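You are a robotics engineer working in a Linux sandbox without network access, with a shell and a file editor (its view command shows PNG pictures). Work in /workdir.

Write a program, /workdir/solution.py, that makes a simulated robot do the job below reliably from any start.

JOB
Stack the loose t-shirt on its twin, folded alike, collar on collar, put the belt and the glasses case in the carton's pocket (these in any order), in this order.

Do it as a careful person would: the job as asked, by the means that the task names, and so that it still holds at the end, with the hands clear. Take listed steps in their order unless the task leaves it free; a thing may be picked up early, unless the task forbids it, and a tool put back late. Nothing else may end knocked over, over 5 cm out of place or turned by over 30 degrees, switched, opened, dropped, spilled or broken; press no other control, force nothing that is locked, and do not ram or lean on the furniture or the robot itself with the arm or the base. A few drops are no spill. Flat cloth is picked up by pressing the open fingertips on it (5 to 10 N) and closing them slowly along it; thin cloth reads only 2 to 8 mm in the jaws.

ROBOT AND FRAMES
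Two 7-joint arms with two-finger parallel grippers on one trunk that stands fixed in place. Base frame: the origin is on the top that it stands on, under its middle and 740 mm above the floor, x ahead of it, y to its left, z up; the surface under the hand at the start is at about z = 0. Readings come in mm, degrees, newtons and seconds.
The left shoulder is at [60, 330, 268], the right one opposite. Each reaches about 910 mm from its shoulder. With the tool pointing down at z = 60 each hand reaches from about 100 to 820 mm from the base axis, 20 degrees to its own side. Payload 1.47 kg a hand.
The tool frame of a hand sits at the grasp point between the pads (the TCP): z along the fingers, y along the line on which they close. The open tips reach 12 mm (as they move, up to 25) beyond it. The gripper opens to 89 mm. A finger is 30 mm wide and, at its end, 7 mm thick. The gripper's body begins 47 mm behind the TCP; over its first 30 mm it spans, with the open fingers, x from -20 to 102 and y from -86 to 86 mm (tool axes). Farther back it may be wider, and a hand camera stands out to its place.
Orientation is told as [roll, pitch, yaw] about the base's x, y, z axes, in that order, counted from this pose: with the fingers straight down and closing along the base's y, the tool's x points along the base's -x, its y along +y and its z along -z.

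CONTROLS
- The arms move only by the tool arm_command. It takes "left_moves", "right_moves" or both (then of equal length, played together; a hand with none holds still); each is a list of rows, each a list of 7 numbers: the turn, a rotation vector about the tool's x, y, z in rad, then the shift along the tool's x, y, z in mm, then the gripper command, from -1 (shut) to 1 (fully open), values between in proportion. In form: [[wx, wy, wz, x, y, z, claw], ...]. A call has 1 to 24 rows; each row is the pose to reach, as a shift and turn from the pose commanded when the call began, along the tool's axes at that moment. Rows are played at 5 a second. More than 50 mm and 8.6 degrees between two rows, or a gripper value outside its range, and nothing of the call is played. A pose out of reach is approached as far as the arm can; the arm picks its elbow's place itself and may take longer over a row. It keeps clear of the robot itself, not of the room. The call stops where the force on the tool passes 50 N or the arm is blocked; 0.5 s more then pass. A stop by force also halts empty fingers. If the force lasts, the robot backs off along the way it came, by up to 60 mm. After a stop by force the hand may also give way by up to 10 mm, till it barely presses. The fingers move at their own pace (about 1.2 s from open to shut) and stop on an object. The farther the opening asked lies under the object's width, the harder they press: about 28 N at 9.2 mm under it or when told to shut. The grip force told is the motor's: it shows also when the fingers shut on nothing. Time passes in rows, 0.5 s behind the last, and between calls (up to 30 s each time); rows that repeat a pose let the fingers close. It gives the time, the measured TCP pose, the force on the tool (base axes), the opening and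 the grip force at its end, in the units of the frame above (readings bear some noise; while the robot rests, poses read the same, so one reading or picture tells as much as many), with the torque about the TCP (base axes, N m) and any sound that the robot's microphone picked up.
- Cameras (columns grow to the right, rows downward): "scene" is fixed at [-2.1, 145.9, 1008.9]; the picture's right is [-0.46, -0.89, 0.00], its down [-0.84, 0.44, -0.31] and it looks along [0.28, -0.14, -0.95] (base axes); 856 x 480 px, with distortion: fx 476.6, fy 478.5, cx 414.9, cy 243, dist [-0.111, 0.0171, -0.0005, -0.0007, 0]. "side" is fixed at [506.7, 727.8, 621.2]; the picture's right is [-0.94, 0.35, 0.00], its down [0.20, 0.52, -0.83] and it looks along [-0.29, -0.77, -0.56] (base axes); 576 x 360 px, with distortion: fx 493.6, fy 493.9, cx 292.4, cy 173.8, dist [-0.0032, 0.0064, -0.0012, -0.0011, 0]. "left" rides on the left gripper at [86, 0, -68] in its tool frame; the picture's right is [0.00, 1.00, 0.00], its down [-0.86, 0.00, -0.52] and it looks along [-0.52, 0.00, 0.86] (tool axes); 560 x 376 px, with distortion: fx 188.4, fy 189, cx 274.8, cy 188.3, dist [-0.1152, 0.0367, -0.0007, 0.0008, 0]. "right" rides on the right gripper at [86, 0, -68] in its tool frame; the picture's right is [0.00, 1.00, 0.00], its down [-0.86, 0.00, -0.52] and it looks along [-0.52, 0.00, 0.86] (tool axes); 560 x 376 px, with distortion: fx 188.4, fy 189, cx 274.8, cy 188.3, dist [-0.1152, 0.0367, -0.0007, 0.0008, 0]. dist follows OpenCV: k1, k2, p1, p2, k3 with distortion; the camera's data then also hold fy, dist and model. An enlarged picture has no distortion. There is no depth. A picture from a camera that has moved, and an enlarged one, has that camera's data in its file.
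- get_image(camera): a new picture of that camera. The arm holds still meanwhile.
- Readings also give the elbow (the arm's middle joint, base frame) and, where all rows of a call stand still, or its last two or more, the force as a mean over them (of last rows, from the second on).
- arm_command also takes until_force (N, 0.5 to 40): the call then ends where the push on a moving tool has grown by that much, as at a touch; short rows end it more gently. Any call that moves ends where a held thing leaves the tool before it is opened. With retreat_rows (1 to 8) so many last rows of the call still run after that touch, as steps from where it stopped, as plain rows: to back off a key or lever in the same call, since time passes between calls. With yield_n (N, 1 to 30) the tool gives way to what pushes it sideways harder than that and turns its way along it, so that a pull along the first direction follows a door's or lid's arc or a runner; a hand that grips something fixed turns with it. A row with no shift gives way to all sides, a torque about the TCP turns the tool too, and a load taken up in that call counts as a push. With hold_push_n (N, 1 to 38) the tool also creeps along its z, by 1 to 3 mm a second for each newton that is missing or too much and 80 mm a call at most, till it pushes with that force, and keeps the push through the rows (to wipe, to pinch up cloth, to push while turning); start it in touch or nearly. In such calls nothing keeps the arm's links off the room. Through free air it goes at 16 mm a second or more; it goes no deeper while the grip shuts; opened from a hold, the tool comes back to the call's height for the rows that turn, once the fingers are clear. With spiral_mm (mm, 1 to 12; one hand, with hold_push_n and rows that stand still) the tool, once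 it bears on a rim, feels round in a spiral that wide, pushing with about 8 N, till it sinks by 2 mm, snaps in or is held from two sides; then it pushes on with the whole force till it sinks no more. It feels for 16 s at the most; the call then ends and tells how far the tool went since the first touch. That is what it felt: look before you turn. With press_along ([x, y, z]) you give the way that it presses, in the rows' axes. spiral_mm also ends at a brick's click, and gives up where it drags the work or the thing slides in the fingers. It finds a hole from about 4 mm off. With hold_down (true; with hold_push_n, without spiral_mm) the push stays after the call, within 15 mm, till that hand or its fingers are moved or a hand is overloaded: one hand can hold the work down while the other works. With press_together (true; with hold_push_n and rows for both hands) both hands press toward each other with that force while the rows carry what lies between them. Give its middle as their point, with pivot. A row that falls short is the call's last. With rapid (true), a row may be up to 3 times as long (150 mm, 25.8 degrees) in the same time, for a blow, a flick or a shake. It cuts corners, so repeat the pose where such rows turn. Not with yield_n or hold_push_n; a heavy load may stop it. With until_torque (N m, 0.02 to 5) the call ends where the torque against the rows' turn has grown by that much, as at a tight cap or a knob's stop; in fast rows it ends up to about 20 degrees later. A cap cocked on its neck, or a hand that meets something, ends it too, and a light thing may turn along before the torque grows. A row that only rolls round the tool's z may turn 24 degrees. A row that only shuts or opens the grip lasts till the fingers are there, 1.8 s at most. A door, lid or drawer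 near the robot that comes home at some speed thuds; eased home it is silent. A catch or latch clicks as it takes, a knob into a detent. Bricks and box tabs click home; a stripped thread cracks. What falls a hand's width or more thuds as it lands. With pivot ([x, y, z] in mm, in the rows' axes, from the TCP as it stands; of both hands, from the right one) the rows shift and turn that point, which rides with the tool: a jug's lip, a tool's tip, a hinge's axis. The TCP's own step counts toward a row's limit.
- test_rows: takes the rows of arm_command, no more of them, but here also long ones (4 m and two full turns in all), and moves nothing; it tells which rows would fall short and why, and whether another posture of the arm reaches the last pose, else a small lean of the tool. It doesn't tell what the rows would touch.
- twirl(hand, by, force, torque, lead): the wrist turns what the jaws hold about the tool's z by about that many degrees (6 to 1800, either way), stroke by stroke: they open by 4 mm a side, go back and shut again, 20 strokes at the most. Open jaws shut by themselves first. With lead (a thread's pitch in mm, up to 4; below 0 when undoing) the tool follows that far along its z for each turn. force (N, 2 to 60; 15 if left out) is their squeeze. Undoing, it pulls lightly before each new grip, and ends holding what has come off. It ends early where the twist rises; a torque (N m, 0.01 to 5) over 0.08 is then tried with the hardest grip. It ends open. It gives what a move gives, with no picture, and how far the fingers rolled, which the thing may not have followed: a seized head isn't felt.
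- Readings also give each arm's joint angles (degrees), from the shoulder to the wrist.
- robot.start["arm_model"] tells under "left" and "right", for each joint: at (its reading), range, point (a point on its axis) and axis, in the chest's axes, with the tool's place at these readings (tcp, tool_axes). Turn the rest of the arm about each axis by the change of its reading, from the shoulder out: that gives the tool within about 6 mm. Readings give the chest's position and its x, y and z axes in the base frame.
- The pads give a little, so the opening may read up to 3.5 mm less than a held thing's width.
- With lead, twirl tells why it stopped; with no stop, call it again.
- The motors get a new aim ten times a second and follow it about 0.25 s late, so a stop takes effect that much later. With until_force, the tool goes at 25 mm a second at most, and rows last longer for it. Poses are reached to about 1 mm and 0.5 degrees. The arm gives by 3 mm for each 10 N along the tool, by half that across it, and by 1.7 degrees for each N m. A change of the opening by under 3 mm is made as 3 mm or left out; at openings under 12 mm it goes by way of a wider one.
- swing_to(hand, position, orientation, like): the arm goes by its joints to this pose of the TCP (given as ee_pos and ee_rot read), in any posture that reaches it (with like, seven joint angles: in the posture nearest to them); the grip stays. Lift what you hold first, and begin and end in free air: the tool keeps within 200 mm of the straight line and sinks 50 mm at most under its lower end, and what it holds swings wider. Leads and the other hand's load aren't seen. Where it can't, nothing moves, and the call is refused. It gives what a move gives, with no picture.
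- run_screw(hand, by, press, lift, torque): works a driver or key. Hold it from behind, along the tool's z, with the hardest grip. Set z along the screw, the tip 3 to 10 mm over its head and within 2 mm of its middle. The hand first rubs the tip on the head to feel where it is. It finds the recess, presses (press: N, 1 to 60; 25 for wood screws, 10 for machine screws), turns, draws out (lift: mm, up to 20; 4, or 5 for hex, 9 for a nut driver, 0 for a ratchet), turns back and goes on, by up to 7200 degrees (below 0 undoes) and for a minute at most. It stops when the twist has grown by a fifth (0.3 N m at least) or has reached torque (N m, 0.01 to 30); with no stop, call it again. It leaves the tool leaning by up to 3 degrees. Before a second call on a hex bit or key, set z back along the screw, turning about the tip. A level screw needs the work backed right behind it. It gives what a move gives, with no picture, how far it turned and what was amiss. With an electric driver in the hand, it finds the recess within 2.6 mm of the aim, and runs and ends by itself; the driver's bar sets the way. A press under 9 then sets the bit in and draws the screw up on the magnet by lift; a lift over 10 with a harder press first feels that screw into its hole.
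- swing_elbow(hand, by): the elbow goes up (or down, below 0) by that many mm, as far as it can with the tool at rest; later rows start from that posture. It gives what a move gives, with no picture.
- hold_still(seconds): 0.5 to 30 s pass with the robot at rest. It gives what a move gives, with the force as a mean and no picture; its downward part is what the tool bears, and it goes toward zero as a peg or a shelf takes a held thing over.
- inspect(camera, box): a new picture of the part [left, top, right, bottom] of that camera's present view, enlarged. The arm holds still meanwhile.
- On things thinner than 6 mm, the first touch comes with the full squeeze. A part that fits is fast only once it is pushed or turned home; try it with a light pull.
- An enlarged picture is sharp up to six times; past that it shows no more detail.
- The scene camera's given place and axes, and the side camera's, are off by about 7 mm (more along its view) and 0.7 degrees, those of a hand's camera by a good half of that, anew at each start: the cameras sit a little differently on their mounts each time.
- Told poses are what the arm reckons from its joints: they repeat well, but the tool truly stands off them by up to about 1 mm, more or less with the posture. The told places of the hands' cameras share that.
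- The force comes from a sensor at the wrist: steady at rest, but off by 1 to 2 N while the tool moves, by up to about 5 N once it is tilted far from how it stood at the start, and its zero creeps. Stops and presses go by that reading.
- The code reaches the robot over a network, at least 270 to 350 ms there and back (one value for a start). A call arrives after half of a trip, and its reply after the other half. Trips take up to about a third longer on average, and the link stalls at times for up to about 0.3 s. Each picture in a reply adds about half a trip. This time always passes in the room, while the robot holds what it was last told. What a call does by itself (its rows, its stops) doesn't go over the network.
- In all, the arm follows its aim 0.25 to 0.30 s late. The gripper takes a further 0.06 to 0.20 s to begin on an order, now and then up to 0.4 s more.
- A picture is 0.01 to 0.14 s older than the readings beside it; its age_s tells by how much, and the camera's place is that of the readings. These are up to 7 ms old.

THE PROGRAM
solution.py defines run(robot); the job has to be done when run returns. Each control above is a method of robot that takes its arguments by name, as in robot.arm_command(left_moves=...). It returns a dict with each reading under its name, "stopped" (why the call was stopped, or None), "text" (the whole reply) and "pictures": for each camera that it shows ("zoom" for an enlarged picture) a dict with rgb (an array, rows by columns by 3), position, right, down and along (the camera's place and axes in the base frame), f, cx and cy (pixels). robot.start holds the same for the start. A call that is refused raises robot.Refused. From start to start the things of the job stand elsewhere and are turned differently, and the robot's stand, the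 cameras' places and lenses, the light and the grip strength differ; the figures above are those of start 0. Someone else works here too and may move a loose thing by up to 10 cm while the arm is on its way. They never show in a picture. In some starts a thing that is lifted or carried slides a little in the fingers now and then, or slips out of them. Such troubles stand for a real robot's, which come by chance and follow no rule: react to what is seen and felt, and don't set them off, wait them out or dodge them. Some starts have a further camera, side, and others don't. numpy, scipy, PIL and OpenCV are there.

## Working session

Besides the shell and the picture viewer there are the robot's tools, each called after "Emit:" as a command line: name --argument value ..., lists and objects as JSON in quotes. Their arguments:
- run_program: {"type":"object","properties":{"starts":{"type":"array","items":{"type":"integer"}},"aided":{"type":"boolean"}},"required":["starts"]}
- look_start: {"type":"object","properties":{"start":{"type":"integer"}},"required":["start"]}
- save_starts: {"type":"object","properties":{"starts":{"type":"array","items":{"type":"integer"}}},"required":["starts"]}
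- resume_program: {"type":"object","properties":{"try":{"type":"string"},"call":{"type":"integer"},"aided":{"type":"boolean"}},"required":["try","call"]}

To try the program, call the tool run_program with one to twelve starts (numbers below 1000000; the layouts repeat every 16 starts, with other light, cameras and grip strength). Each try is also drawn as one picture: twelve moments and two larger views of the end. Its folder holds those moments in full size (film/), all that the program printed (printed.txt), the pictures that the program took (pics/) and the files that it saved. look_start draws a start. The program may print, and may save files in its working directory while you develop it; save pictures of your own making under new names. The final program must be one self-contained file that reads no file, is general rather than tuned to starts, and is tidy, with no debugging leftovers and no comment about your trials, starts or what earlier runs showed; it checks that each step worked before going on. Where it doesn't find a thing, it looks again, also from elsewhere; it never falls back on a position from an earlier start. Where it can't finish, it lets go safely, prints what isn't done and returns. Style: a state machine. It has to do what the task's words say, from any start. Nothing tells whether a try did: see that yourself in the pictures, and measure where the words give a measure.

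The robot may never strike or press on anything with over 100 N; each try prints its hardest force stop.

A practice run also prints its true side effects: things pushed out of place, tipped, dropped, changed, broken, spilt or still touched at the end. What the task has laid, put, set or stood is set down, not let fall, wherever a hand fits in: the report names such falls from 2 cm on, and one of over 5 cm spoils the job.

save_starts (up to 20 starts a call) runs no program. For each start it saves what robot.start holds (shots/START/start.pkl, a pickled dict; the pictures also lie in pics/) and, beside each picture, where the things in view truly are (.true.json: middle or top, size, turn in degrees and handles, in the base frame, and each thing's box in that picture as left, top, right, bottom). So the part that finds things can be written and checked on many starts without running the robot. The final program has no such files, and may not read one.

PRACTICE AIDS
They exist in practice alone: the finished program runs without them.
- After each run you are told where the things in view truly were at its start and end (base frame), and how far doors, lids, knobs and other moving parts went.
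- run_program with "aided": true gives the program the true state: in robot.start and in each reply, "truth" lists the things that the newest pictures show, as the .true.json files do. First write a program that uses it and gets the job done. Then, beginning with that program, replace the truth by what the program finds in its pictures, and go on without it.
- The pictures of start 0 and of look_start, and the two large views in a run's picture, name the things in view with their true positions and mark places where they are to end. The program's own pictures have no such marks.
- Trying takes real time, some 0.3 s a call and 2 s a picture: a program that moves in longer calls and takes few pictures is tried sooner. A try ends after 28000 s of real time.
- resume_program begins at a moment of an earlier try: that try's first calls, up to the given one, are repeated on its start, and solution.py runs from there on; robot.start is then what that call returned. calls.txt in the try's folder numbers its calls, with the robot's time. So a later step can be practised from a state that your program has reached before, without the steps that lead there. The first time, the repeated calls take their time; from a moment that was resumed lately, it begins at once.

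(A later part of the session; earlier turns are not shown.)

Emit:
run_program --starts '[188,189,190,191,177,184,187,176,179,183,181,186]' --aided true

```text
start 188: the program ran to its end; ended at 293 s after 113 calls; force stops 0; side effects: ret tee is still touched; picture: runs/018_start188/film.png
truly, at the start (base frame, mm): yellow t-shirt middle [532.0, -78.0, 30.0], its own corners (two of the hem, then the upper outer ends) [[502.0, -101.0, 8.0], [529.0, -97.0, 1.0], [607.0, -149.0, 1.0], [482.0, 13.0, 1.0]], the middle of its top edge [568.0, -44.0, 1.0], 21% lying open; belt middle [89.0, 180.0, 13.0], turned -5.0 degrees; carton's pocket top [514.0, 114.0, 4.0], turned -90.0 degrees; glasses case middle [231.0, 212.0, 18.0], turned 170.0 degrees; folded yellow t-shirt middle [511.0, 276.0, 14.0], turned -90.0 degrees; returns carton middle [514.0, 233.0, 23.0], turned -90.0 degrees; scrap tray middle [378.0, 517.0, 20.0], turned -90.0 degrees; blue roller middle [398.0, 654.0, 40.0], turned -90.0 degrees
truly, at the end (base frame, mm): yellow t-shirt middle [409.0, -462.0, 151.0], its own corners (two of the hem, then the upper outer ends) [[495.0, -539.0, 51.0], [397.0, -470.0, 313.0], [382.0, -445.0, 190.0], [434.0, -526.0, 82.0]], the middle of its top edge [424.0, -442.0, 249.0], 13% lying open; belt middle [89.0, 180.0, 13.0], turned -5.0 degrees; carton's pocket top [514.0, 114.0, 4.0], turned -90.0 degrees; glasses case middle [231.0, 212.0, 18.0], turned 170.0 degrees; little bottle middle [324.0, -497.0, 39.0], turned -45.0 degrees; little bottle middle [456.0, -501.0, 39.0], turned -120.0 degrees; nail brush middle [324.0, -565.0, 35.0], turned -96.0 degrees; little bottle middle [456.0, -565.0, 39.0], turned -95.0 degrees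; soap middle [390.0, -605.0, 28.0], turned -96.0 degrees; little bottle middle [456.0, -629.0, 39.0], turned -70.0 degrees; gift box middle [338.0, -565.0, 17.0], turned 0.0 degrees
fold_in_half: a move ended early (stopped in row 16 (right hand): the arm was blocked (hand on something outside); the commanded pose is now the measured one)
spread: the cloth slipped out
read_shirt: found nothing from any lookout
read_shirt: found nothing from any lookout

start 189: the program ran to its end; ended at 342 s after 121 calls; force stops 2, the hardest at 50 N; side effects: none; picture: runs/018_start189/film.png
truly, at the start (base frame, mm): yellow t-shirt middle [459.0, -116.0, 30.0], its own corners (two of the hem, then the upper outer ends) [[425.0, -133.0, 8.0], [452.0, -135.0, 1.0], [519.0, -200.0, 1.0], [426.0, -17.0, 1.0]], the middle of its top edge [500.0, -89.0, 1.0], 21% lying open; belt middle [101.0, 72.0, 13.0], turned -163.0 degrees; carton's pocket top [421.0, 106.0, 4.0], turned -92.0 degrees; glasses case middle [88.0, 187.0, 18.0], turned -106.0 degrees; folded yellow t-shirt middle [424.0, 268.0, 14.0], turned -93.0 degrees; returns carton middle [425.0, 225.0, 23.0], turned -92.0 degrees; scrap tray middle [328.0, 517.0, 20.0], turned -90.0 degrees
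truly, at the end (base frame, mm): yellow t-shirt middle [419.0, -506.0, 33.0], its own corners (two of the hem, then the upper outer ends) [[334.0, -521.0, 13.0], [400.0, -511.0, 60.0], [463.0, -493.0, 7.0], [512.0, -478.0, 1.0]], the middle of its top edge [419.0, -378.0, 8.0], 32% lying open; belt middle [101.0, 72.0, 13.0], turned -163.0 degrees; carton's pocket top [421.0, 106.0, 4.0], turned -92.0 degrees; glasses case middle [88.0, 187.0, 18.0], turned -106.0 degrees; little bottle middle [392.0, -576.0, 39.0], turned -131.0 degrees; little bottle middle [264.0, -544.0, 39.0], turned -55.0 degrees; soap middle [324.0, -584.0, 28.0], turned -92.0 degrees; little bottle middle [382.0, -635.0, 39.0], turned -107.0 degrees; nail brush middle [252.0, -611.0, 35.0], turned -106.0 degrees; soap middle [310.0, -662.0, 28.0], turned -107.0 degrees; little bottle middle [372.0, -697.0, 39.0], turned -80.0 degrees; gift box middle [264.0, -616.0, 17.0], turned -12.0 degrees; returns carton middle [425.0, 225.0, 23.0], turned -92.0 degrees; folded yellow t-shirt middle [424.0, 268.0, 14.0], turned -93.0 degrees
fold_in_half: a move ended early (stopped in row 15 (right hand): the arm was blocked (hand on something outside); the commanded pose is now the measured one)
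spread: the cloth slipped out
spread: a move ended early (stopped in row 3 (left hand): the held thing left the tool; the commanded pose is now the measured one)
read_shirt: row 1 steps farther than a row can; nothing moved

start 190: the program ran to its end; ended at 272 s after 103 calls; force stops 0; side effects: ret tee is still touched; picture: runs/018_start190/film.png
truly, at the start (base frame, mm): yellow t-shirt middle [467.0, -48.0, 30.0], its own corners (two of the hem, then the upper outer ends) [[431.0, -60.0, 7.0], [459.0, -65.0, 1.0], [516.0, -138.0, 1.0], [449.0, 55.0, 1.0]], the middle of its top edge [512.0, -26.0, 1.0], 22% lying open; belt middle [172.0, 134.0, 13.0], turned -139.0 degrees; carton's pocket top [503.0, 161.0, 4.0], turned -86.0 degrees; glasses case middle [257.0, 268.0, 18.0], turned -42.0 degrees; folded yellow t-shirt middle [489.0, 322.0, 14.0], turned -86.0 degrees; returns carton middle [495.0, 279.0, 23.0], turned -86.0 degrees; scrap tray middle [378.0, 567.0, 20.0], turned -90.0 degrees
truly, at the end (base frame, mm): yellow t-shirt middle [348.0, -472.0, 216.0], its own corners (two of the hem, then the upper outer ends) [[314.0, -391.0, 123.0], [377.0, -466.0, 300.0], [341.0, -469.0, 276.0], [327.0, -452.0, 109.0]], the middle of its top edge [316.0, -462.0, 301.0], 11% lying open; belt middle [172.0, 134.0, 13.0], turned -139.0 degrees; carton's pocket top [503.0, 161.0, 4.0], turned -86.0 degrees; glasses case middle [257.0, 268.0, 18.0], turned -42.0 degrees; little bottle middle [324.0, -447.0, 39.0], turned -45.0 degrees; soap middle [390.0, -475.0, 28.0], turned -82.0 degrees; nail brush middle [324.0, -515.0, 35.0], turned -96.0 degrees; little bottle middle [456.0, -451.0, 39.0], turned -120.0 degrees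; little bottle middle [456.0, -515.0, 39.0], turned -95.0 degrees; soap middle [390.0, -555.0, 28.0], turned -96.0 degrees; little bottle middle [456.0, -579.0, 39.0], turned -70.0 degrees; gift box middle [338.0, -515.0, 17.0], turned 0.0 degrees
fold_in_half: a move ended early (stopped in row 5 (right hand): the arm was blocked (hand on something outside); the commanded pose is now the measured one)
stack: a move ended early (out of reach)
read_shirt: found nothing from any lookout
read_shirt: found nothing from any lookout

start 191: the program ran to its end; ended at 331 s after 145 calls; force stops 0; side effects: none; picture: runs/018_start191/film.png
truly, at the start (base frame, mm): yellow t-shirt middle [487.0, -119.0, 30.0], its own corners (two of the hem, then the upper outer ends) [[456.0, -142.0, 8.0], [484.0, -138.0, 1.0], [561.0, -191.0, 1.0], [439.0, -27.0, 1.0]], the middle of its top edge [523.0, -85.0, 1.0], 21% lying open; belt middle [221.0, 90.0, 13.0], turned 105.0 degrees; carton's pocket top [431.0, 114.0, 4.0], turned -93.0 degrees; glasses case middle [89.0, 192.0, 18.0], turned 180.0 degrees; folded yellow t-shirt middle [437.0, 276.0, 14.0], turned -94.0 degrees; returns carton middle [437.0, 233.0, 23.0], turned -93.0 degrees; scrap tray middle [378.0, 517.0, 20.0], turned -90.0 degrees; little bottle middle [456.0, -501.0, 39.0], turned -120.0 degrees; little bottle middle [324.0, -497.0, 39.0], turned -45.0 degrees
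truly, at the end (base frame, mm): yellow t-shirt middle [430.0, 277.0, 38.0], its own corners (two of the hem, then the upper outer ends) [[512.0, 298.0, 36.0], [493.0, 223.0, 31.0], [443.0, 256.0, 35.0], [473.0, 299.0, 38.0]], the middle of its top edge [541.0, 284.0, 26.0], 27% lying open; belt middle [359.0, 115.0, 17.0], turned 72.0 degrees; carton's pocket top [431.0, 114.0, 4.0], turned -93.0 degrees; glasses case middle [488.0, 111.0, 22.0], turned -93.0 degrees; little bottle middle [324.0, -497.0, 39.0], turned -45.0 degrees; little bottle middle [456.0, -501.0, 39.0], turned -120.0 degrees; soap middle [390.0, -525.0, 28.0], turned -82.0 degrees; nail brush middle [324.0, -565.0, 35.0], turned -96.0 degrees; little bottle middle [456.0, -565.0, 39.0], turned -95.0 degrees; soap middle [390.0, -605.0, 28.0], turned -96.0 degrees; scrap tray middle [378.0, 517.0, 20.0], turned -90.0 degrees; little bottle middle [456.0, -629.0, 39.0], turned -70.0 degrees; gift box middle [338.0, -565.0, 17.0], turned 0.0 degrees; folded yellow t-shirt middle [438.0, 275.0, 14.0], turned -94.0 degrees; blue roller middle [398.0, 654.0, 40.0], turned -90.0 degrees; returns carton middle [437.0, 233.0, 23.0], turned -93.0 degrees
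fold_in_half: a move ended early (stopped in row 3 (right hand): the arm was blocked (hand on something outside); the commanded pose is now the measured one)

start 177: the program ran to its end; ended at 402 s after 183 calls; force stops 0; side effects: none; picture: runs/018_start177/film.png
truly, at the start (base frame, mm): yellow t-shirt middle [431.0, 84.0, 30.0], its own corners (two of the hem, then the upper outer ends) [[404.0, 58.0, 8.0], [431.0, 65.0, 1.0], [514.0, 22.0, 1.0], [372.0, 169.0, 1.0]], the middle of its top edge [463.0, 123.0, 1.0], 22% lying open; belt middle [192.0, 356.0, 13.0], turned -164.0 degrees; carton's pocket top [463.0, 307.0, 4.0], turned -92.0 degrees; glasses case middle [210.0, 522.0, 18.0], turned 22.0 degrees; little bottle middle [456.0, -301.0, 39.0], turned -120.0 degrees; little bottle middle [324.0, -297.0, 39.0], turned -45.0 degrees; thumb nut middle [311.0, 985.0, 70.0], turned -90.0 degrees; scrap tray middle [378.0, 717.0, 20.0], turned -90.0 degrees; soap middle [390.0, -325.0, 28.0], turned -82.0 degrees; guide bar middle [311.0, 985.0, 54.0], turned -90.0 degrees; blue roller middle [398.0, 854.0, 40.0], turned -90.0 degrees; little bottle middle [456.0, -365.0, 39.0], turned -95.0 degrees; blue roller middle [398.0, 906.0, 40.0], turned -90.0 degrees
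truly, at the end (base frame, mm): yellow t-shirt middle [461.0, 472.0, 39.0], its own corners (two of the hem, then the upper outer ends) [[519.0, 524.0, 32.0], [512.0, 441.0, 26.0], [463.0, 441.0, 37.0], [477.0, 551.0, 41.0]], the middle of its top edge [575.0, 479.0, 26.0], 26% lying open; belt middle [392.0, 312.0, 17.0], turned 76.0 degrees; carton's pocket top [464.0, 307.0, 4.0], turned -91.0 degrees; glasses case middle [518.0, 307.0, 22.0], turned -91.0 degrees; little bottle middle [456.0, -429.0, 39.0], turned -70.0 degrees; soap middle [390.0, -405.0, 28.0], turned -96.0 degrees; nail brush middle [324.0, -365.0, 35.0], turned -96.0 degrees; little bottle middle [456.0, -365.0, 39.0], turned -95.0 degrees; folded yellow t-shirt middle [466.0, 469.0, 14.0], turned -92.0 degrees; soap middle [390.0, -325.0, 28.0], turned -82.0 degrees; returns carton middle [467.0, 426.0, 23.0], turned -91.0 degrees; little bottle middle [324.0, -297.0, 39.0], turned -45.0 degrees; gift box middle [338.0, -365.0, 17.0], turned 0.0 degrees; little bottle middle [456.0, -301.0, 39.0], turned -120.0 degrees; pink towel middle [338.0, -646.0, 4.0], its own corners [[188.0, -502.0, 3.0], [196.0, -780.0, 7.0], [487.0, -793.0, 3.0], [487.0, -497.0, 3.0]], 97% lying open; scrap tray middle [378.0, 717.0, 20.0], turned -90.0 degrees
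fold_in_half: a move ended early (out of reach)
fold_in_half: a move ended early (stopped in row 1 (right hand): the arm was blocked (hand on something outside); the commanded pose is now the measured one)

start 184: the program ran to its end; ended at 322 s after 117 calls; force stops 1, the hardest at 50 N; side effects: ret tee is still touched; picture: runs/018_start184/film.png
truly, at the start (base frame, mm): yellow t-shirt middle [521.0, 205.0, 30.0], its own corners (two of the hem, then the upper outer ends) [[494.0, 179.0, 8.0], [521.0, 186.0, 1.0], [604.0, 145.0, 1.0], [460.0, 290.0, 1.0]], the middle of its top edge [552.0, 244.0, 1.0], 21% lying open; belt middle [140.0, 600.0, 13.0], turned 1.0 degrees; carton's pocket top [424.0, 409.0, 4.0], turned -91.0 degrees; glasses case middle [180.0, 440.0, 18.0], turned -99.0 degrees; little bottle middle [324.0, -197.0, 39.0], turned -45.0 degrees; little bottle middle [456.0, -201.0, 39.0], turned -120.0 degrees; soap middle [390.0, -225.0, 28.0], turned -82.0 degrees; scrap tray middle [378.0, 817.0, 20.0], turned -90.0 degrees; nail brush middle [324.0, -265.0, 35.0], turned -96.0 degrees
truly, at the end (base frame, mm): yellow t-shirt middle [408.0, -490.0, 164.0], its own corners (two of the hem, then the upper outer ends) [[378.0, -472.0, 9.0], [388.0, -498.0, 110.0], [411.0, -516.0, 171.0], [488.0, -477.0, 15.0]], the middle of its top edge [380.0, -523.0, 93.0], 12% lying open; belt middle [140.0, 600.0, 13.0], turned 1.0 degrees; carton's pocket top [424.0, 409.0, 4.0], turned -91.0 degrees; glasses case middle [180.0, 440.0, 18.0], turned -99.0 degrees; pink towel middle [339.0, -546.0, 4.0], its own corners [[188.0, -402.0, 3.0], [196.0, -680.0, 7.0], [487.0, -693.0, 3.0], [487.0, -397.0, 3.0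]], 97% lying open; little bottle middle [455.0, -332.0, 39.0], turned -70.0 degrees; soap middle [389.0, -308.0, 28.0], turned -96.0 degrees; nail brush middle [324.0, -267.0, 35.0], turned -96.0 degrees; little bottle middle [456.0, -268.0, 39.0], turned -95.0 degrees; soap middle [390.0, -228.0, 28.0], turned -82.0 degrees; gift box middle [338.0, -268.0, 17.0], turned 0.0 degrees; little bottle middle [324.0, -199.0, 39.0], turned -45.0 degrees; little bottle middle [456.0, -204.0, 39.0], turned -120.0 degrees
fold_in_half: a move ended early (stopped in row 2 (right hand): the arm was blocked (arm near the robot's body); the commanded pose is now the measured one)
fold_in_half: a move ended early (stopped in row 16 (left hand): the arm was blocked (hand on something outside); the commanded pose is now the measured one)
spread: the cloth slipped out
read_shirt: a move ended early (stopped in row 16 (left hand): the force on the tool passed its limit at 50 N (the readings are from after the stop); the commanded pose is now the measured one)

start 187: the program ran to its end; ended at 425 s after 180 calls; force stops 0; side effects: pressed on wallx- with the arm or base; picture: runs/018_start187/film.png
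truly, at the start (base frame, mm): yellow t-shirt middle [429.0, 187.0, 30.0], its own corners (two of the hem, then the upper outer ends) [[392.0, 180.0, 7.0], [418.0, 172.0, 1.0], [465.0, 91.0, 1.0], [425.0, 291.0, 1.0]], the middle of its top edge [476.0, 203.0, 1.0], 21% lying open; belt middle [177.0, 378.0, 13.0], turned -170.0 degrees; carton's pocket top [420.0, 417.0, 4.0], turned -89.0 degrees; glasses case middle [78.0, 536.0, 18.0], turned -162.0 degrees; little bottle middle [456.0, -201.0, 39.0], turned -120.0 degrees; little bottle middle [324.0, -197.0, 39.0], turned -45.0 degrees; soap middle [390.0, -225.0, 28.0], turned -82.0 degrees; scrap tray middle [378.0, 817.0, 20.0], turned -90.0 degrees; little bottle middle [456.0, -265.0, 39.0], turned -95.0 degrees; nail brush middle [324.0, -265.0, 35.0], turned -96.0 degrees
truly, at the end (base frame, mm): yellow t-shirt middle [403.0, 580.0, 37.0], its own corners (two of the hem, then the upper outer ends) [[467.0, 642.0, 26.0], [459.0, 495.0, 48.0], [413.0, 580.0, 36.0], [405.0, 641.0, 33.0]], the middle of its top edge [506.0, 583.0, 26.0], 27% lying open; belt middle [348.0, 413.0, 17.0], turned 71.0 degrees; carton's pocket top [421.0, 417.0, 4.0], turned -89.0 degrees; glasses case middle [477.0, 419.0, 22.0], turned 92.0 degrees; little bottle middle [456.0, -329.0, 39.0], turned -70.0 degrees; pink towel middle [339.0, -546.0, 4.0], its own corners [[188.0, -402.0, 3.0], [196.0, -680.0, 7.0], [487.0, -693.0, 3.0], [487.0, -397.0, 3.0]], 97% lying open; returns carton middle [418.0, 536.0, 23.0], turned -89.0 degrees; soap middle [390.0, -305.0, 28.0], turned -96.0 degrees; folded yellow t-shirt middle [415.0, 579.0, 14.0], turned -89.0 degrees; nail brush middle [324.0, -265.0, 35.0], turned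 -96.0 degrees; little bottle middle [456.0, -265.0, 39.0], turned -95.0 degrees; soap middle [390.0, -225.0, 28.0], turned -82.0 degrees; gift box middle [338.0, -265.0, 17.0], turned 0.0 degrees; little bottle middle [324.0, -197.0, 39.0], turned -45.0 degrees; little bottle middle [456.0, -201.0, 39.0], turned -120.0 degrees
fold_in_half: a move ended early (stopped in row 1 (right hand): the arm was blocked; the commanded pose is now the measured one)
fold_in_half: a move ended early (stopped in row 3 (left hand): the arm was blocked (hand on something outside); the commanded pose is now the measured one)

start 176: the program ran to its end; ended at 333 s after 119 calls; force stops 0; side effects: set bottle0 tipped; set bottle1 tipped; set bottle2 tipped; set soap1 tipped; ret tee is still touched; picture: runs/018_start176/film.png
truly, at the start (base frame, mm): yellow t-shirt middle [536.0, -81.0, 30.0], its own corners (two of the hem, then the upper outer ends) [[505.0, -103.0, 7.0], [533.0, -100.0, 1.0], [609.0, -153.0, 1.0], [488.0, 11.0, 1.0]], the middle of its top edge [573.0, -47.0, 1.0], 21% lying open; belt middle [129.0, 42.0, 13.0], turned -114.0 degrees; carton's pocket top [446.0, 108.0, 4.0], turned -88.0 degrees; glasses case middle [225.0, 121.0, 18.0], turned 17.0 degrees; returns carton middle [441.0, 227.0, 23.0], turned -88.0 degrees; folded yellow t-shirt middle [437.0, 269.0, 14.0], turned -88.0 degrees; scrap tray middle [378.0, 517.0, 20.0], turned -90.0 degrees; little bottle middle [456.0, -501.0, 39.0], turned -120.0 degrees; little bottle middle [324.0, -497.0, 39.0], turned -45.0 degrees
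truly, at the end (base frame, mm): yellow t-shirt middle [413.0, -696.0, 33.0], its own corners (two of the hem, then the upper outer ends) [[408.0, -554.0, 33.0], [352.0, -643.0, 64.0], [379.0, -709.0, 43.0], [450.0, -561.0, 27.0]], the middle of its top edge [317.0, -654.0, 29.0], 22% lying open; belt middle [129.0, 42.0, 13.0], turned -114.0 degrees; carton's pocket top [446.0, 108.0, 4.0], turned -88.0 degrees; glasses case middle [225.0, 121.0, 18.0], turned 17.0 degrees; little bottle middle [418.0, -673.0, 18.0], turned 86.0 degrees; little bottle middle [442.0, -631.0, 18.0], turned -171.0 degrees; soap middle [369.0, -542.0, 28.0], turned -88.0 degrees; little bottle middle [306.0, -508.0, 39.0], turned -51.0 degrees; soap middle [355.0, -655.0, 13.0], turned 69.0 degrees; little bottle middle [422.0, -570.0, 18.0], turned 161.0 degrees; nail brush middle [301.0, -576.0, 35.0], turned -102.0 degrees; gift box middle [312.0, -577.0, 17.0], turned -6.0 degrees; pink towel middle [335.0, -849.0, 5.0], its own corners [[188.0, -702.0, 3.0], [196.0, -980.0, 7.0], [487.0, -993.0, 3.0], [469.0, -730.0, 3.0]], 91% lying open
fold_in_half: a move ended early (stopped in row 16 (right hand): the arm was blocked (hand on something outside); the commanded pose is now the measured one)
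spread: the cloth slipped out
read_shirt: a move ended early (out of reach)
spread: a move ended early (out of reach)

start 179: the program ran to its end; ended at 274 s after 100 calls; force stops 1, the hardest at 56 N; side effects: ret tee is still touched; picture: runs/018_start179/film.png
truly, at the start (base frame, mm): yellow t-shirt middle [456.0, -105.0, 30.0], its own corners (two of the hem, then the upper outer ends) [[419.0, -113.0, 7.0], [446.0, -121.0, 1.0], [495.0, -200.0, 1.0], [448.0, -1.0, 1.0]], the middle of its top edge [503.0, -88.0, 1.0], 21% lying open; belt middle [217.0, 68.0, 13.0], turned 11.0 degrees; carton's pocket top [457.0, 115.0, 4.0], turned -91.0 degrees; glasses case middle [80.0, 150.0, 18.0], turned -31.0 degrees; folded yellow t-shirt middle [458.0, 277.0, 14.0], turned -92.0 degrees; returns carton middle [460.0, 234.0, 23.0], turned -91.0 degrees; scrap tray middle [328.0, 517.0, 20.0], turned -90.0 degrees; blue roller middle [348.0, 654.0, 40.0], turned -90.0 degrees
truly, at the end (base frame, mm): yellow t-shirt middle [461.0, -434.0, 87.0], its own corners (two of the hem, then the upper outer ends) [[363.0, -490.0, 47.0], [380.0, -497.0, 296.0], [548.0, -400.0, 39.0], [560.0, -389.0, 1.0]], the middle of its top edge [482.0, -403.0, 28.0], 18% lying open; belt middle [217.0, 68.0, 13.0], turned 11.0 degrees; carton's pocket top [457.0, 115.0, 4.0], turned -91.0 degrees; glasses case middle [80.0, 150.0, 18.0], turned -31.0 degrees; little bottle middle [406.0, -501.0, 39.0], turned -120.0 degrees; little bottle middle [406.0, -565.0, 39.0], turned -95.0 degrees; soap middle [340.0, -525.0, 28.0], turned -82.0 degrees; little bottle middle [274.0, -497.0, 39.0], turned -45.0 degrees; nail brush middle [274.0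, -565.0, 35.0], turned -96.0 degrees; soap middle [340.0, -605.0, 28.0], turned -96.0 degrees; little bottle middle [406.0, -629.0, 39.0], turned -70.0 degrees; gift box middle [288.0, -565.0, 17.0], turned 0.0 degrees
fold_in_half: a move ended early (stopped in row 15 (right hand): the arm was blocked (hand on something outside); the commanded pose is now the measured one)
spread: the cloth slipped out
read_shirt: a move ended early (out of reach)
read_shirt: a move ended early (stopped in row 3 (right hand): the force on the tool passed its limit at 56 N (the readings are from after the stop) (hand on the other arm); the commanded pose is now the measured one)

start 183: the program ran to its end; ended at 336 s after 145 calls; force stops 0; side effects: none; picture: runs/018_start183/film.png
truly, at the start (base frame, mm): yellow t-shirt middle [506.0, -123.0, 30.0], its own corners (two of the hem, then the upper outer ends) [[470.0, -133.0, 8.0], [496.0, -139.0, 1.0], [550.0, -216.0, 1.0], [494.0, -19.0, 1.0]], the middle of its top edge [552.0, -104.0, 1.0], 22% lying open; belt middle [176.0, 89.0, 13.0], turned 110.0 degrees; carton's pocket top [507.0, 114.0, 4.0], turned -86.0 degrees; glasses case middle [225.0, 294.0, 18.0], turned 164.0 degrees; folded yellow t-shirt middle [494.0, 275.0, 14.0], turned -87.0 degrees; returns carton middle [500.0, 233.0, 23.0], turned -86.0 degrees; scrap tray middle [378.0, 517.0, 20.0], turned -90.0 degrees; blue roller middle [398.0, 654.0, 40.0], turned -90.0 degrees; blue roller middle [398.0, 706.0, 40.0], turned -90.0 degrees
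truly, at the end (base frame, mm): yellow t-shirt middle [471.0, 282.0, 36.0], its own corners (two of the hem, then the upper outer ends) [[541.0, 330.0, 30.0], [543.0, 205.0, 38.0], [485.0, 267.0, 30.0], [474.0, 372.0, 36.0]], the middle of its top edge [565.0, 270.0, 38.0], 27% lying open; belt middle [437.0, 109.0, 17.0], turned 84.0 degrees; carton's pocket top [507.0, 114.0, 4.0], turned -86.0 degrees; glasses case middle [565.0, 118.0, 22.0], turned 94.0 degrees; little bottle middle [324.0, -497.0, 39.0], turned -45.0 degrees; little bottle middle [456.0, -501.0, 39.0], turned -120.0 degrees; soap middle [390.0, -525.0, 28.0], turned -82.0 degrees; nail brush middle [324.0, -565.0, 35.0], turned -96.0 degrees; little bottle middle [456.0, -565.0, 39.0], turned -95.0 degrees; soap middle [390.0, -605.0, 28.0], turned -96.0 degrees; scrap tray middle [378.0, 517.0, 20.0], turned -90.0 degrees; little bottle middle [456.0, -629.0, 39.0], turned -70.0 degrees; gift box middle [338.0, -565.0, 17.0], turned 0.0 degrees; blue roller middle [398.0, 654.0, 40.0], turned -90.0 degrees; folded yellow t-shirt middle [495.0, 275.0, 14.0], turned -87.0 degrees; blue roller middle [398.0, 706.0, 40.0], turned -90.0 degrees
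fold_in_half: a move ended early (stopped in row 4 (right hand): the arm was blocked (hand on something outside); the commanded pose is now the measured one)

start 181: the program ran to its end; ended at 275 s after 102 calls; force stops 1, the hardest at 50 N; side effects: ret tee is still touched; picture: runs/018_start181/film.png
truly, at the start (base frame, mm): yellow t-shirt middle [488.0, -113.0, 30.0], its own corners (two of the hem, then the upper outer ends) [[454.0, -129.0, 7.0], [481.0, -131.0, 1.0], [545.0, -199.0, 1.0], [461.0, -13.0, 1.0]], the middle of its top edge [531.0, -88.0, 1.0], 21% lying open; belt middle [227.0, 73.0, 13.0], turned -96.0 degrees; carton's pocket top [431.0, 110.0, 4.0], turned -92.0 degrees; glasses case middle [173.0, 235.0, 18.0], turned 42.0 degrees; folded yellow t-shirt middle [435.0, 272.0, 14.0], turned -93.0 degrees; returns carton middle [436.0, 229.0, 23.0], turned -92.0 degrees
truly, at the end (base frame, mm): yellow t-shirt middle [418.0, -486.0, 176.0], its own corners (two of the hem, then the upper outer ends) [[405.0, -452.0, 29.0], [374.0, -495.0, 126.0], [406.0, -492.0, 177.0], [484.0, -442.0, 27.0]], the middle of its top edge [418.0, -523.0, 99.0], 13% lying open; belt middle [227.0, 73.0, 13.0], turned -96.0 degrees; carton's pocket top [431.0, 110.0, 4.0], turned -92.0 degrees; glasses case middle [173.0, 235.0, 18.0], turned 42.0 degrees; little bottle middle [324.0, -497.0, 39.0], turned -45.0 degrees; little bottle middle [456.0, -501.0, 39.0], turned -120.0 degrees; nail brush middle [324.0, -565.0, 35.0], turned -96.0 degrees; little bottle middle [456.0, -565.0, 39.0], turned -95.0 degrees; soap middle [390.0, -605.0, 28.0], turned -96.0 degrees; little bottle middle [456.0, -629.0, 39.0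], turned -70.0 degrees; gift box middle [338.0, -565.0, 17.0], turned 0.0 degrees
fold_in_half: a move ended early (stopped in row 16 (right hand): the arm was blocked (hand on something outside); the commanded pose is now the measured one)
spread: the cloth slipped out
read_shirt: a move ended early (stopped in row 15 (left hand): the force on the tool passed its limit at 50 N (the readings are from after the stop) (hand on the other arm); the commanded pose is now the measured one)
read_shirt: a move ended early (out of reach)

start 186: the program ran to its end; ended at 340 s after 129 calls; force stops 0; side effects: ret tee is still touched; picture: runs/018_start186/film.png
truly, at the start (base frame, mm): yellow t-shirt middle [489.0, -102.0, 30.0], its own corners (two of the hem, then the upper outer ends) [[460.0, -126.0, 8.0], [487.0, -121.0, 1.0], [567.0, -170.0, 1.0], [436.0, -13.0, 1.0]], the middle of its top edge [524.0, -66.0, 1.0], 21% lying open; belt middle [158.0, 17.0, 13.0], turned 46.0 degrees; carton's pocket top [412.0, 118.0, 4.0], turned -89.0 degrees; glasses case middle [89.0, 174.0, 18.0], turned 16.0 degrees; returns carton middle [410.0, 237.0, 23.0], turned -89.0 degrees; folded yellow t-shirt middle [407.0, 280.0, 14.0], turned -90.0 degrees
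truly, at the end (base frame, mm): yellow t-shirt middle [423.0, -467.0, 186.0], its own corners (two of the hem, then the upper outer ends) [[391.0, -422.0, 29.0], [401.0, -503.0, 126.0], [438.0, -489.0, 172.0], [449.0, -417.0, 34.0]], the middle of its top edge [429.0, -525.0, 122.0], 12% lying open; belt middle [158.0, 17.0, 13.0], turned 46.0 degrees; carton's pocket top [412.0, 118.0, 4.0], turned -89.0 degrees; glasses case middle [89.0, 174.0, 18.0], turned 16.0 degrees; little bottle middle [324.0, -497.0, 39.0], turned -45.0 degrees; little bottle middle [456.0, -501.0, 39.0], turned -120.0 degrees; soap middle [390.0, -525.0, 28.0], turned -82.0 degrees; nail brush middle [324.0, -565.0, 35.0], turned -96.0 degrees; little bottle middle [456.0, -565.0, 39.0], turned -95.0 degrees; soap middle [390.0, -605.0, 28.0], turned -96.0 degrees; little bottle middle [456.0, -629.0, 39.0], turned -70.0 degrees; gift box middle [338.0, -565.0, 17.0], turned 0.0 degrees; returns carton middle [410.0, 237.0, 23.0], turned -89.0 degrees; folded yellow t-shirt middle [407.0, 280.0, 14.0], turned -90.0 degrees
fold_in_half: a move ended early (stopped in row 16 (right hand): the arm was blocked (hand on something outside); the commanded pose is now the measured one)
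spread: the fingers caught no cloth
spread: the cloth slipped out
read_shirt: found nothing from any lookout
```

```bash
cd /workdir && ls && ls runs | tail -30 && wc -l dev/*.py && cat dev/core.py
```

```text
dev
pics
runs
shots
solution.py
start0
v
014_start136
014_start137
014_start138
014_start139
015_start161
015_start162
015_start164
015_start166
015_start167
015_start168
015_start169
015_start171
015_start172
015_start173
015_start174
015_start175
016_start169
017_start169
018_start176
018_start177
018_start179
018_start181
018_start183
018_start184
018_start186
018_start187
018_start188
018_start189
018_start190
018_start191
   289 dev/core.py
   289 dev/core_014.py
    37 dev/dbg.py
    45 dev/dbg2.py
    19 dev/e1.py
   119 dev/e10.py
    33 dev/e11.py
    14 dev/e2.py
    31 dev/e3.py
    32 dev/e4.py
    45 dev/e5.py
    26 dev/e6.py
    12 dev/e7.py
    93 dev/e8.py
    99 dev/e9.py
    55 dev/exp.py
    30 dev/ik.py
   612 dev/job.py
   541 dev/job_014.py
   200 dev/lib.py
    97 dev/lib0.py
    40 dev/mock.py
    62 dev/mock2.py
    20 dev/mos.py
    11 dev/raw.py
   121 dev/see.py
     9 dev/tops.py
     6 dev/var.py
    23 dev/vis.py
  3010 total
from contextlib import suppress

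import cv2
import numpy as np
from scipy.spatial.transform import Rotation

HANDS = ("left", "right")
SIDE = {"left": 1, "right": -1}
DOWN = np.diag([-1.0, 1.0, -1.0])
TIP = 25.0
GRIPPER = np.array([[102, 22, -72], [102, -22, -72], [102, 22, -115], [102, -22, -115],
                    [20, 70, -75], [20, -70, -75], [-20, 70, -75], [-20, -70, -75]])
CAMERA_AT = np.array([86.0, 0.0, -68.0])
CAMERA_AXES = np.array([[0, 1, 0], [-0.857, 0, -0.515], [-0.515, 0, 0.857]])


class Trouble(Exception):
    """A step did not go as planned."""


def heading(deg):
    return np.array([np.cos(np.radians(deg)), np.sin(np.radians(deg))])


def bearing(v):
    return float(np.degrees(np.arctan2(v[1], v[0])))


def wrap(deg, period=360):
    return (deg + period / 2) % period - period / 2


def norm(v):
    return float(np.linalg.norm(v))


def at(xy, z):
    return np.array([xy[0], xy[1], z], float)


def rotation(yaw, lean):
    tilt = Rotation.from_rotvec([lean[1], -lean[0], 0], degrees=True)
    return (tilt * Rotation.from_euler("z", yaw, degrees=True)).as_matrix() @ DOWN


def turn_between(a, b):
    return float(np.degrees(np.arccos(np.clip((np.trace(a.T @ b) - 1) / 2, -1, 1))))


class Arms:
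    """Moves the hands. A hand's state is [x, y, z of the shut fingertips, yaw, lean x, lean y, opening]."""

    def __init__(self, robot):
        self.robot = robot
        self.reply = robot.start
        self.shoulder = {h: np.array([60.0, 330.0 * SIDE[h], 268.0]) for h in HANDS}
        self.aim, self.state = {}, {}
        self.inner, self.wall = 165.0, np.inf
        for h in HANDS:
            opening = self.opening(h)
            self.state[h] = np.array([0, 0, 0, 0, 0, 0, opening if opening > 15 else 0.0])
            self.resync(h)

    def opening(self, h):
        return self.reply[h + "_opening"]

    def force(self, h):
        return np.array(self.reply[h + "_contact_force"], float)

    def measured(self, h):
        turn = Rotation.from_euler("xyz", self.reply[h + "_ee_rot"], degrees=True)
        return np.array(self.reply[h + "_ee_pos"], float), turn.as_matrix() @ DOWN

    def tip(self, h):
        return self.state[h][:3].copy()

    def azimuth(self, h, xy):
        return bearing(np.asarray(xy)[:2] - self.shoulder[h][:2])

    def unwound(self, h, xy, yaw):
        """The yaw counted so that the wrist gets there without passing its end stop."""
        back = self.azimuth(h, xy) + 180 * SIDE[h]
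        return back + wrap(yaw - back)

    def lean(self, h, tip, yaw, wish=(0, 0)):
        """The lean nearest to the wished one that keeps the wrist in reach and the gripper off the wall."""
        wish, outward = np.asarray(wish, float), heading(self.azimuth(h, tip))
        aside = wish - (wish @ outward) * outward
        length = 272 * np.cos(np.radians(norm(aside)))
        t = np.radians(np.arange(-40, 60.1, 0.25))
        flat = norm(tip[:2] - self.shoulder[h][:2]) - length * np.sin(t) - 76 * np.cos(t)
        span = np.hypot(np.hypot(flat, 272 * np.sin(np.radians(norm(aside)))),
                        tip[2] + length * np.cos(t) - 76 * np.sin(t) - self.shoulder[h][2])
        miss = np.maximum(span - 628, 0) + np.maximum(self.inner - flat, 0)
        lean = aside + np.degrees(t[np.argmin(miss + np.abs(t - np.radians(wish @ outward)))]) * outward
        while lean[0] < 45 and tip[0] + (GRIPPER @ rotation(yaw, lean)[0]).max() > self.wall - 8:
            lean[0] += 0.5
        return lean

    def pose(self, h, state):
        turn = rotation(state[3], self.lean(h, state[:3], state[3], state[4:6]))
        return state[:3] - TIP * turn[:, 2], turn

    def resync(self, h):
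        place, turn = self.aim[h] = self.measured(h)
        tip, z = place + TIP * turn[:, 2], turn[:, 2]
        lean = np.degrees(np.arccos(np.clip(-z[2], -1, 1))) * heading(bearing(z))
        upright = rotation(0, lean).T @ turn
        self.state[h][:6] = [*tip, self.unwound(h, tip, -bearing(upright[:, 0])), *lean]

    def grip_pose(self, h, xy, closing):
        """Yaw and lean for a pinch: near the wished line of closing, with both fingertips equally low."""
        outward = self.azimuth(h, xy) + 180
        options = [(abs(off) + 2 * abs(tilt) + 0.02 * abs(wrap(yaw - outward)), yaw, tilt)
                   for off in range(-90, 90, 6) for yaw in (closing + 90 + off, closing - 90 + off)
                   for tilt in range(-56, 17, 4) if abs(wrap(yaw - outward)) < 150]
        for _, yaw, tilt in sorted(options):
            wish = tilt * heading(yaw)
            if all(norm(self.lean(h, at(xy + shift * heading(yaw + 90), 0), yaw, wish) - wish) < 0.4
                   for shift in (-12, 12)):
                return yaw, wish
        raise Trouble("a place is out of the %s hand's reach" % h)

    def goal(self, h, last, tip=None, yaw=None, lean=None, opening=None):
        state = last.copy()
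        if tip is not None:
            state[:3] = tip
        if yaw is not None:
            state[3] = self.unwound(h, state[:2], yaw)
        if lean is not None:
            state[4:6] = lean
        if opening is not None:
            state[6] = opening
        return state

    def plan(self, paths, step):
        """Rows of states for each hand, through the way points (dicts for goal)."""
        now = {h: self.state[h] for h in paths}
        rows = {h: [] for h in paths}
        for points in zip(*paths.values()):
            then = {h: self.goal(h, now[h], **p) for h, p in zip(paths, points)}
            count = max(1, *(int(np.ceil(max(norm((then[h] - now[h])[:3]) / step,
                                             norm((then[h] - now[h])[3:6]) / 8))) for h in paths))
            while True:
                leg = {h: np.linspace(now[h], then[h], count + 1) for h in paths}
                if all(self.smooth(h, leg[h]) for h in paths):
                    break
                count += 1
            for h in paths:
                rows[h] += list(leg[h][1:])
            now = then
        return rows

    def smooth(self, h, states):
        poses = [self.pose(h, s) for s in states]
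        return all(norm(b[0] - a[0]) < 48 and turn_between(a[1], b[1]) < 8.2 for a, b in zip(poses, poses[1:]))

    def moves(self, rows):
        moves = {}
        for h, states in rows.items():
            origin, axes = self.aim[h]
            moves[h + "_moves"] = []
            for state in states:
                place, turn = self.pose(h, state)
                row = [*Rotation.from_matrix(axes.T @ turn).as_rotvec(), *(axes.T @ (place - origin)),
                       np.clip(state[6] / 44.4 - 1, -1, 1)]
                moves[h + "_moves"].append([float(v) for v in row])
        return moves

    def play(self, rows, **options):
        self.reply = self.robot.arm_command(**self.moves(rows), **options)
        for h, states in rows.items():
            self.state[h] = states[-1].copy()
            self.aim[h] = self.pose(h, states[-1])

    def arrived(self, h):
        place, turn = self.measured(h)
        return norm(place - self.aim[h][0]) < 9 and turn_between(turn, self.aim[h][1]) < 4

    def move(self, paths, step=45):
        rows = self.plan(paths, step)
        count = len(next(iter(rows.values())))
        for part in np.array_split(np.arange(count), -(-count // 24)):
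            self.play({h: [rows[h][i] for i in part] for h in rows})
            if self.reply["stopped"] or not all(self.arrived(h) for h in rows):
                for h in rows:
                    self.resync(h)
                raise Trouble("a move ended early (%s)" % (self.reply["stopped"] or "out of reach"))

    def go(self, h, tip=None, step=45, **rest):
        self.move({h: [dict(tip=tip, **rest)]}, step)

    def can(self, paths):
        rows = self.plan(paths, 45)
        picks = np.unique(np.linspace(0, len(next(iter(rows.values()))) - 1, 24).round().astype(int))
        reply = self.robot.test_rows(**self.moves({h: [rows[h][i] for i in picks] for h in rows}))
        return "fall short" not in reply["text"]

    def feel_down(self, h, z, force=5):
        """Lowers the hand to z or to a touch, and tells the height that it came to."""
        self.play(self.plan({h: [dict(tip=at(self.tip(h), z))]}, 8), until_force=force)
        self.resync(h)
        return self.tip(h)[2]

    def swing(self, h, tip, yaw, lean=(0, 0)):
        """Goes there by the joints, into the plain posture with the elbow up."""
        state = self.goal(h, self.state[h], tip, yaw, lean)
        place, turn = self.pose(h, state)
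        azimuth = SIDE[h] * self.azimuth(h, tip)
        like = [-azimuth, 0, 0, 100, 0, 80, SIDE[h] * float(state[3]) - azimuth - 180]
        angles = Rotation.from_matrix(turn @ DOWN).as_euler("xyz", degrees=True)
        self.reply = self.robot.swing_to(hand=h, position=place.tolist(), orientation=angles.tolist(), like=like)
        self.state[h], self.aim[h] = state, (place, turn)
        if not self.arrived(h):
            self.resync(h)
            raise Trouble("a swing ended early")

    def rise(self, hands, z):
        for _ in range(3):
            hands = [h for h in hands if self.tip(h)[2] < z - 5]
            if not hands:
                return
            with suppress(Trouble):
                self.move({h: [dict(tip=at(self.tip(h), z))] for h in hands})
        raise Trouble("a hand cannot rise")

    def straighten(self, h):
        """Brings an arm whose elbow has wandered back to the plain posture."""
        angles = self.reply[h + "_joint angles"]
        if abs(angles[2]) > 50 or abs(angles[4]) > 70:
            self.swing(h, self.tip(h), self.state[h][3], self.state[h][4:6])

    def holds_cloth(self, h):
        return self.state[h][6] < 1 and self.opening(h) > 0.9

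    def pinch(self, grips, opening, push=7, top=3):
        """Pinches up cloth. grips: hand -> (place, yaw, lean, side of the finger that stays put or None)."""
        for wider in (0, 8, 16):
            self.pinch_once(grips, opening + wider, push + wider / 8, top)
            grips = {h: grip for h, grip in grips.items() if not self.holds_cloth(h)}
            if not grips:
                return
            self.let_go(grips, opening, 30)
        raise Trouble("the fingers caught no cloth")

    def pinch_once(self, grips, opening, push, top):
        start = {h: at(xy + 9 * np.sin(np.radians(lean)), top + 6 + 9 * np.sin(np.radians(norm(lean))))
                 for h, (xy, yaw, lean, still) in grips.items()}
        self.move({h: [dict(tip=at(start[h], np.clip(self.tip(h)[2], 40, 115)), yaw=grips[h][1], lean=grips[h][2],
                            opening=opening), dict(tip=start[h])] for h in grips})
        rows = {}
        for h, (xy, yaw, lean, still) in grips.items():
            across = heading(yaw + 90)
            shift = 0 * across if still is None else across * np.sign(across @ still) * opening / 2
            parts = [0, 0, 0, 0, 0, 0.17, 0.33, 0.5, 0.67, 0.83, 1, 1, 1]
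            rows[h] = [self.goal(h, self.state[h], start[h] + at(shift * p + across * 0.3 * (i % 2), 0),
                                 opening=opening * (1 - p)) for i, p in enumerate(parts)]
        self.play(rows, hold_push_n=push)
        for h in grips:
            place, turn = self.aim[h]
            sunk = (self.measured(h)[0] - place) @ turn[:, 2] + 0.5 * push
            self.aim[h] = (place + sunk * turn[:, 2], turn)
            self.state[h][:3] += sunk * turn[:, 2]

    def carry(self, paths, step=45):
        self.move(paths, step)
        if not all(self.holds_cloth(h) for h in paths):
            raise Trouble("the cloth slipped out")

    def let_go(self, hands, opening=26, rise=70):
        self.move({h: [dict(opening=opening)] * 2 for h in hands})
        self.move({h: [dict(tip=self.tip(h) + [0, 0, up]) for up in (20, rise)] for h in hands})

    def slide_off(self, way, opening, run, up):
        """Opens both hands and draws them off the way that the cloth is to lie."""
        self.move({h: [dict(opening=opening), dict(tip=self.tip(h) + at(way * run, up)),
                       dict(tip=self.tip(h) + at(way * (run + 14), 80))] for h in HANDS}, 20)


def project(camera, points):
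    p = np.atleast_2d(points) - camera["position"]
    depth = np.maximum(p @ camera["along"], 1e-3)
    x, y = p @ camera["right"] / depth, p @ camera["down"] / depth
    if "dist" in camera:
        k1, k2, p1, p2, k3 = camera["dist"]
        r = np.minimum(x * x + y * y, 3.0)
        x, y = x * k + 2 * p1 * x * y + p2 * (r + 2 * x * x), y * k + p1 * (r + 2 * y * y) + 2 * p2 * x * y
    return np.stack([camera["f"] * x + camera["cx"], camera.get("fy", camera["f"]) * y + camera["cy"]], -1)
```

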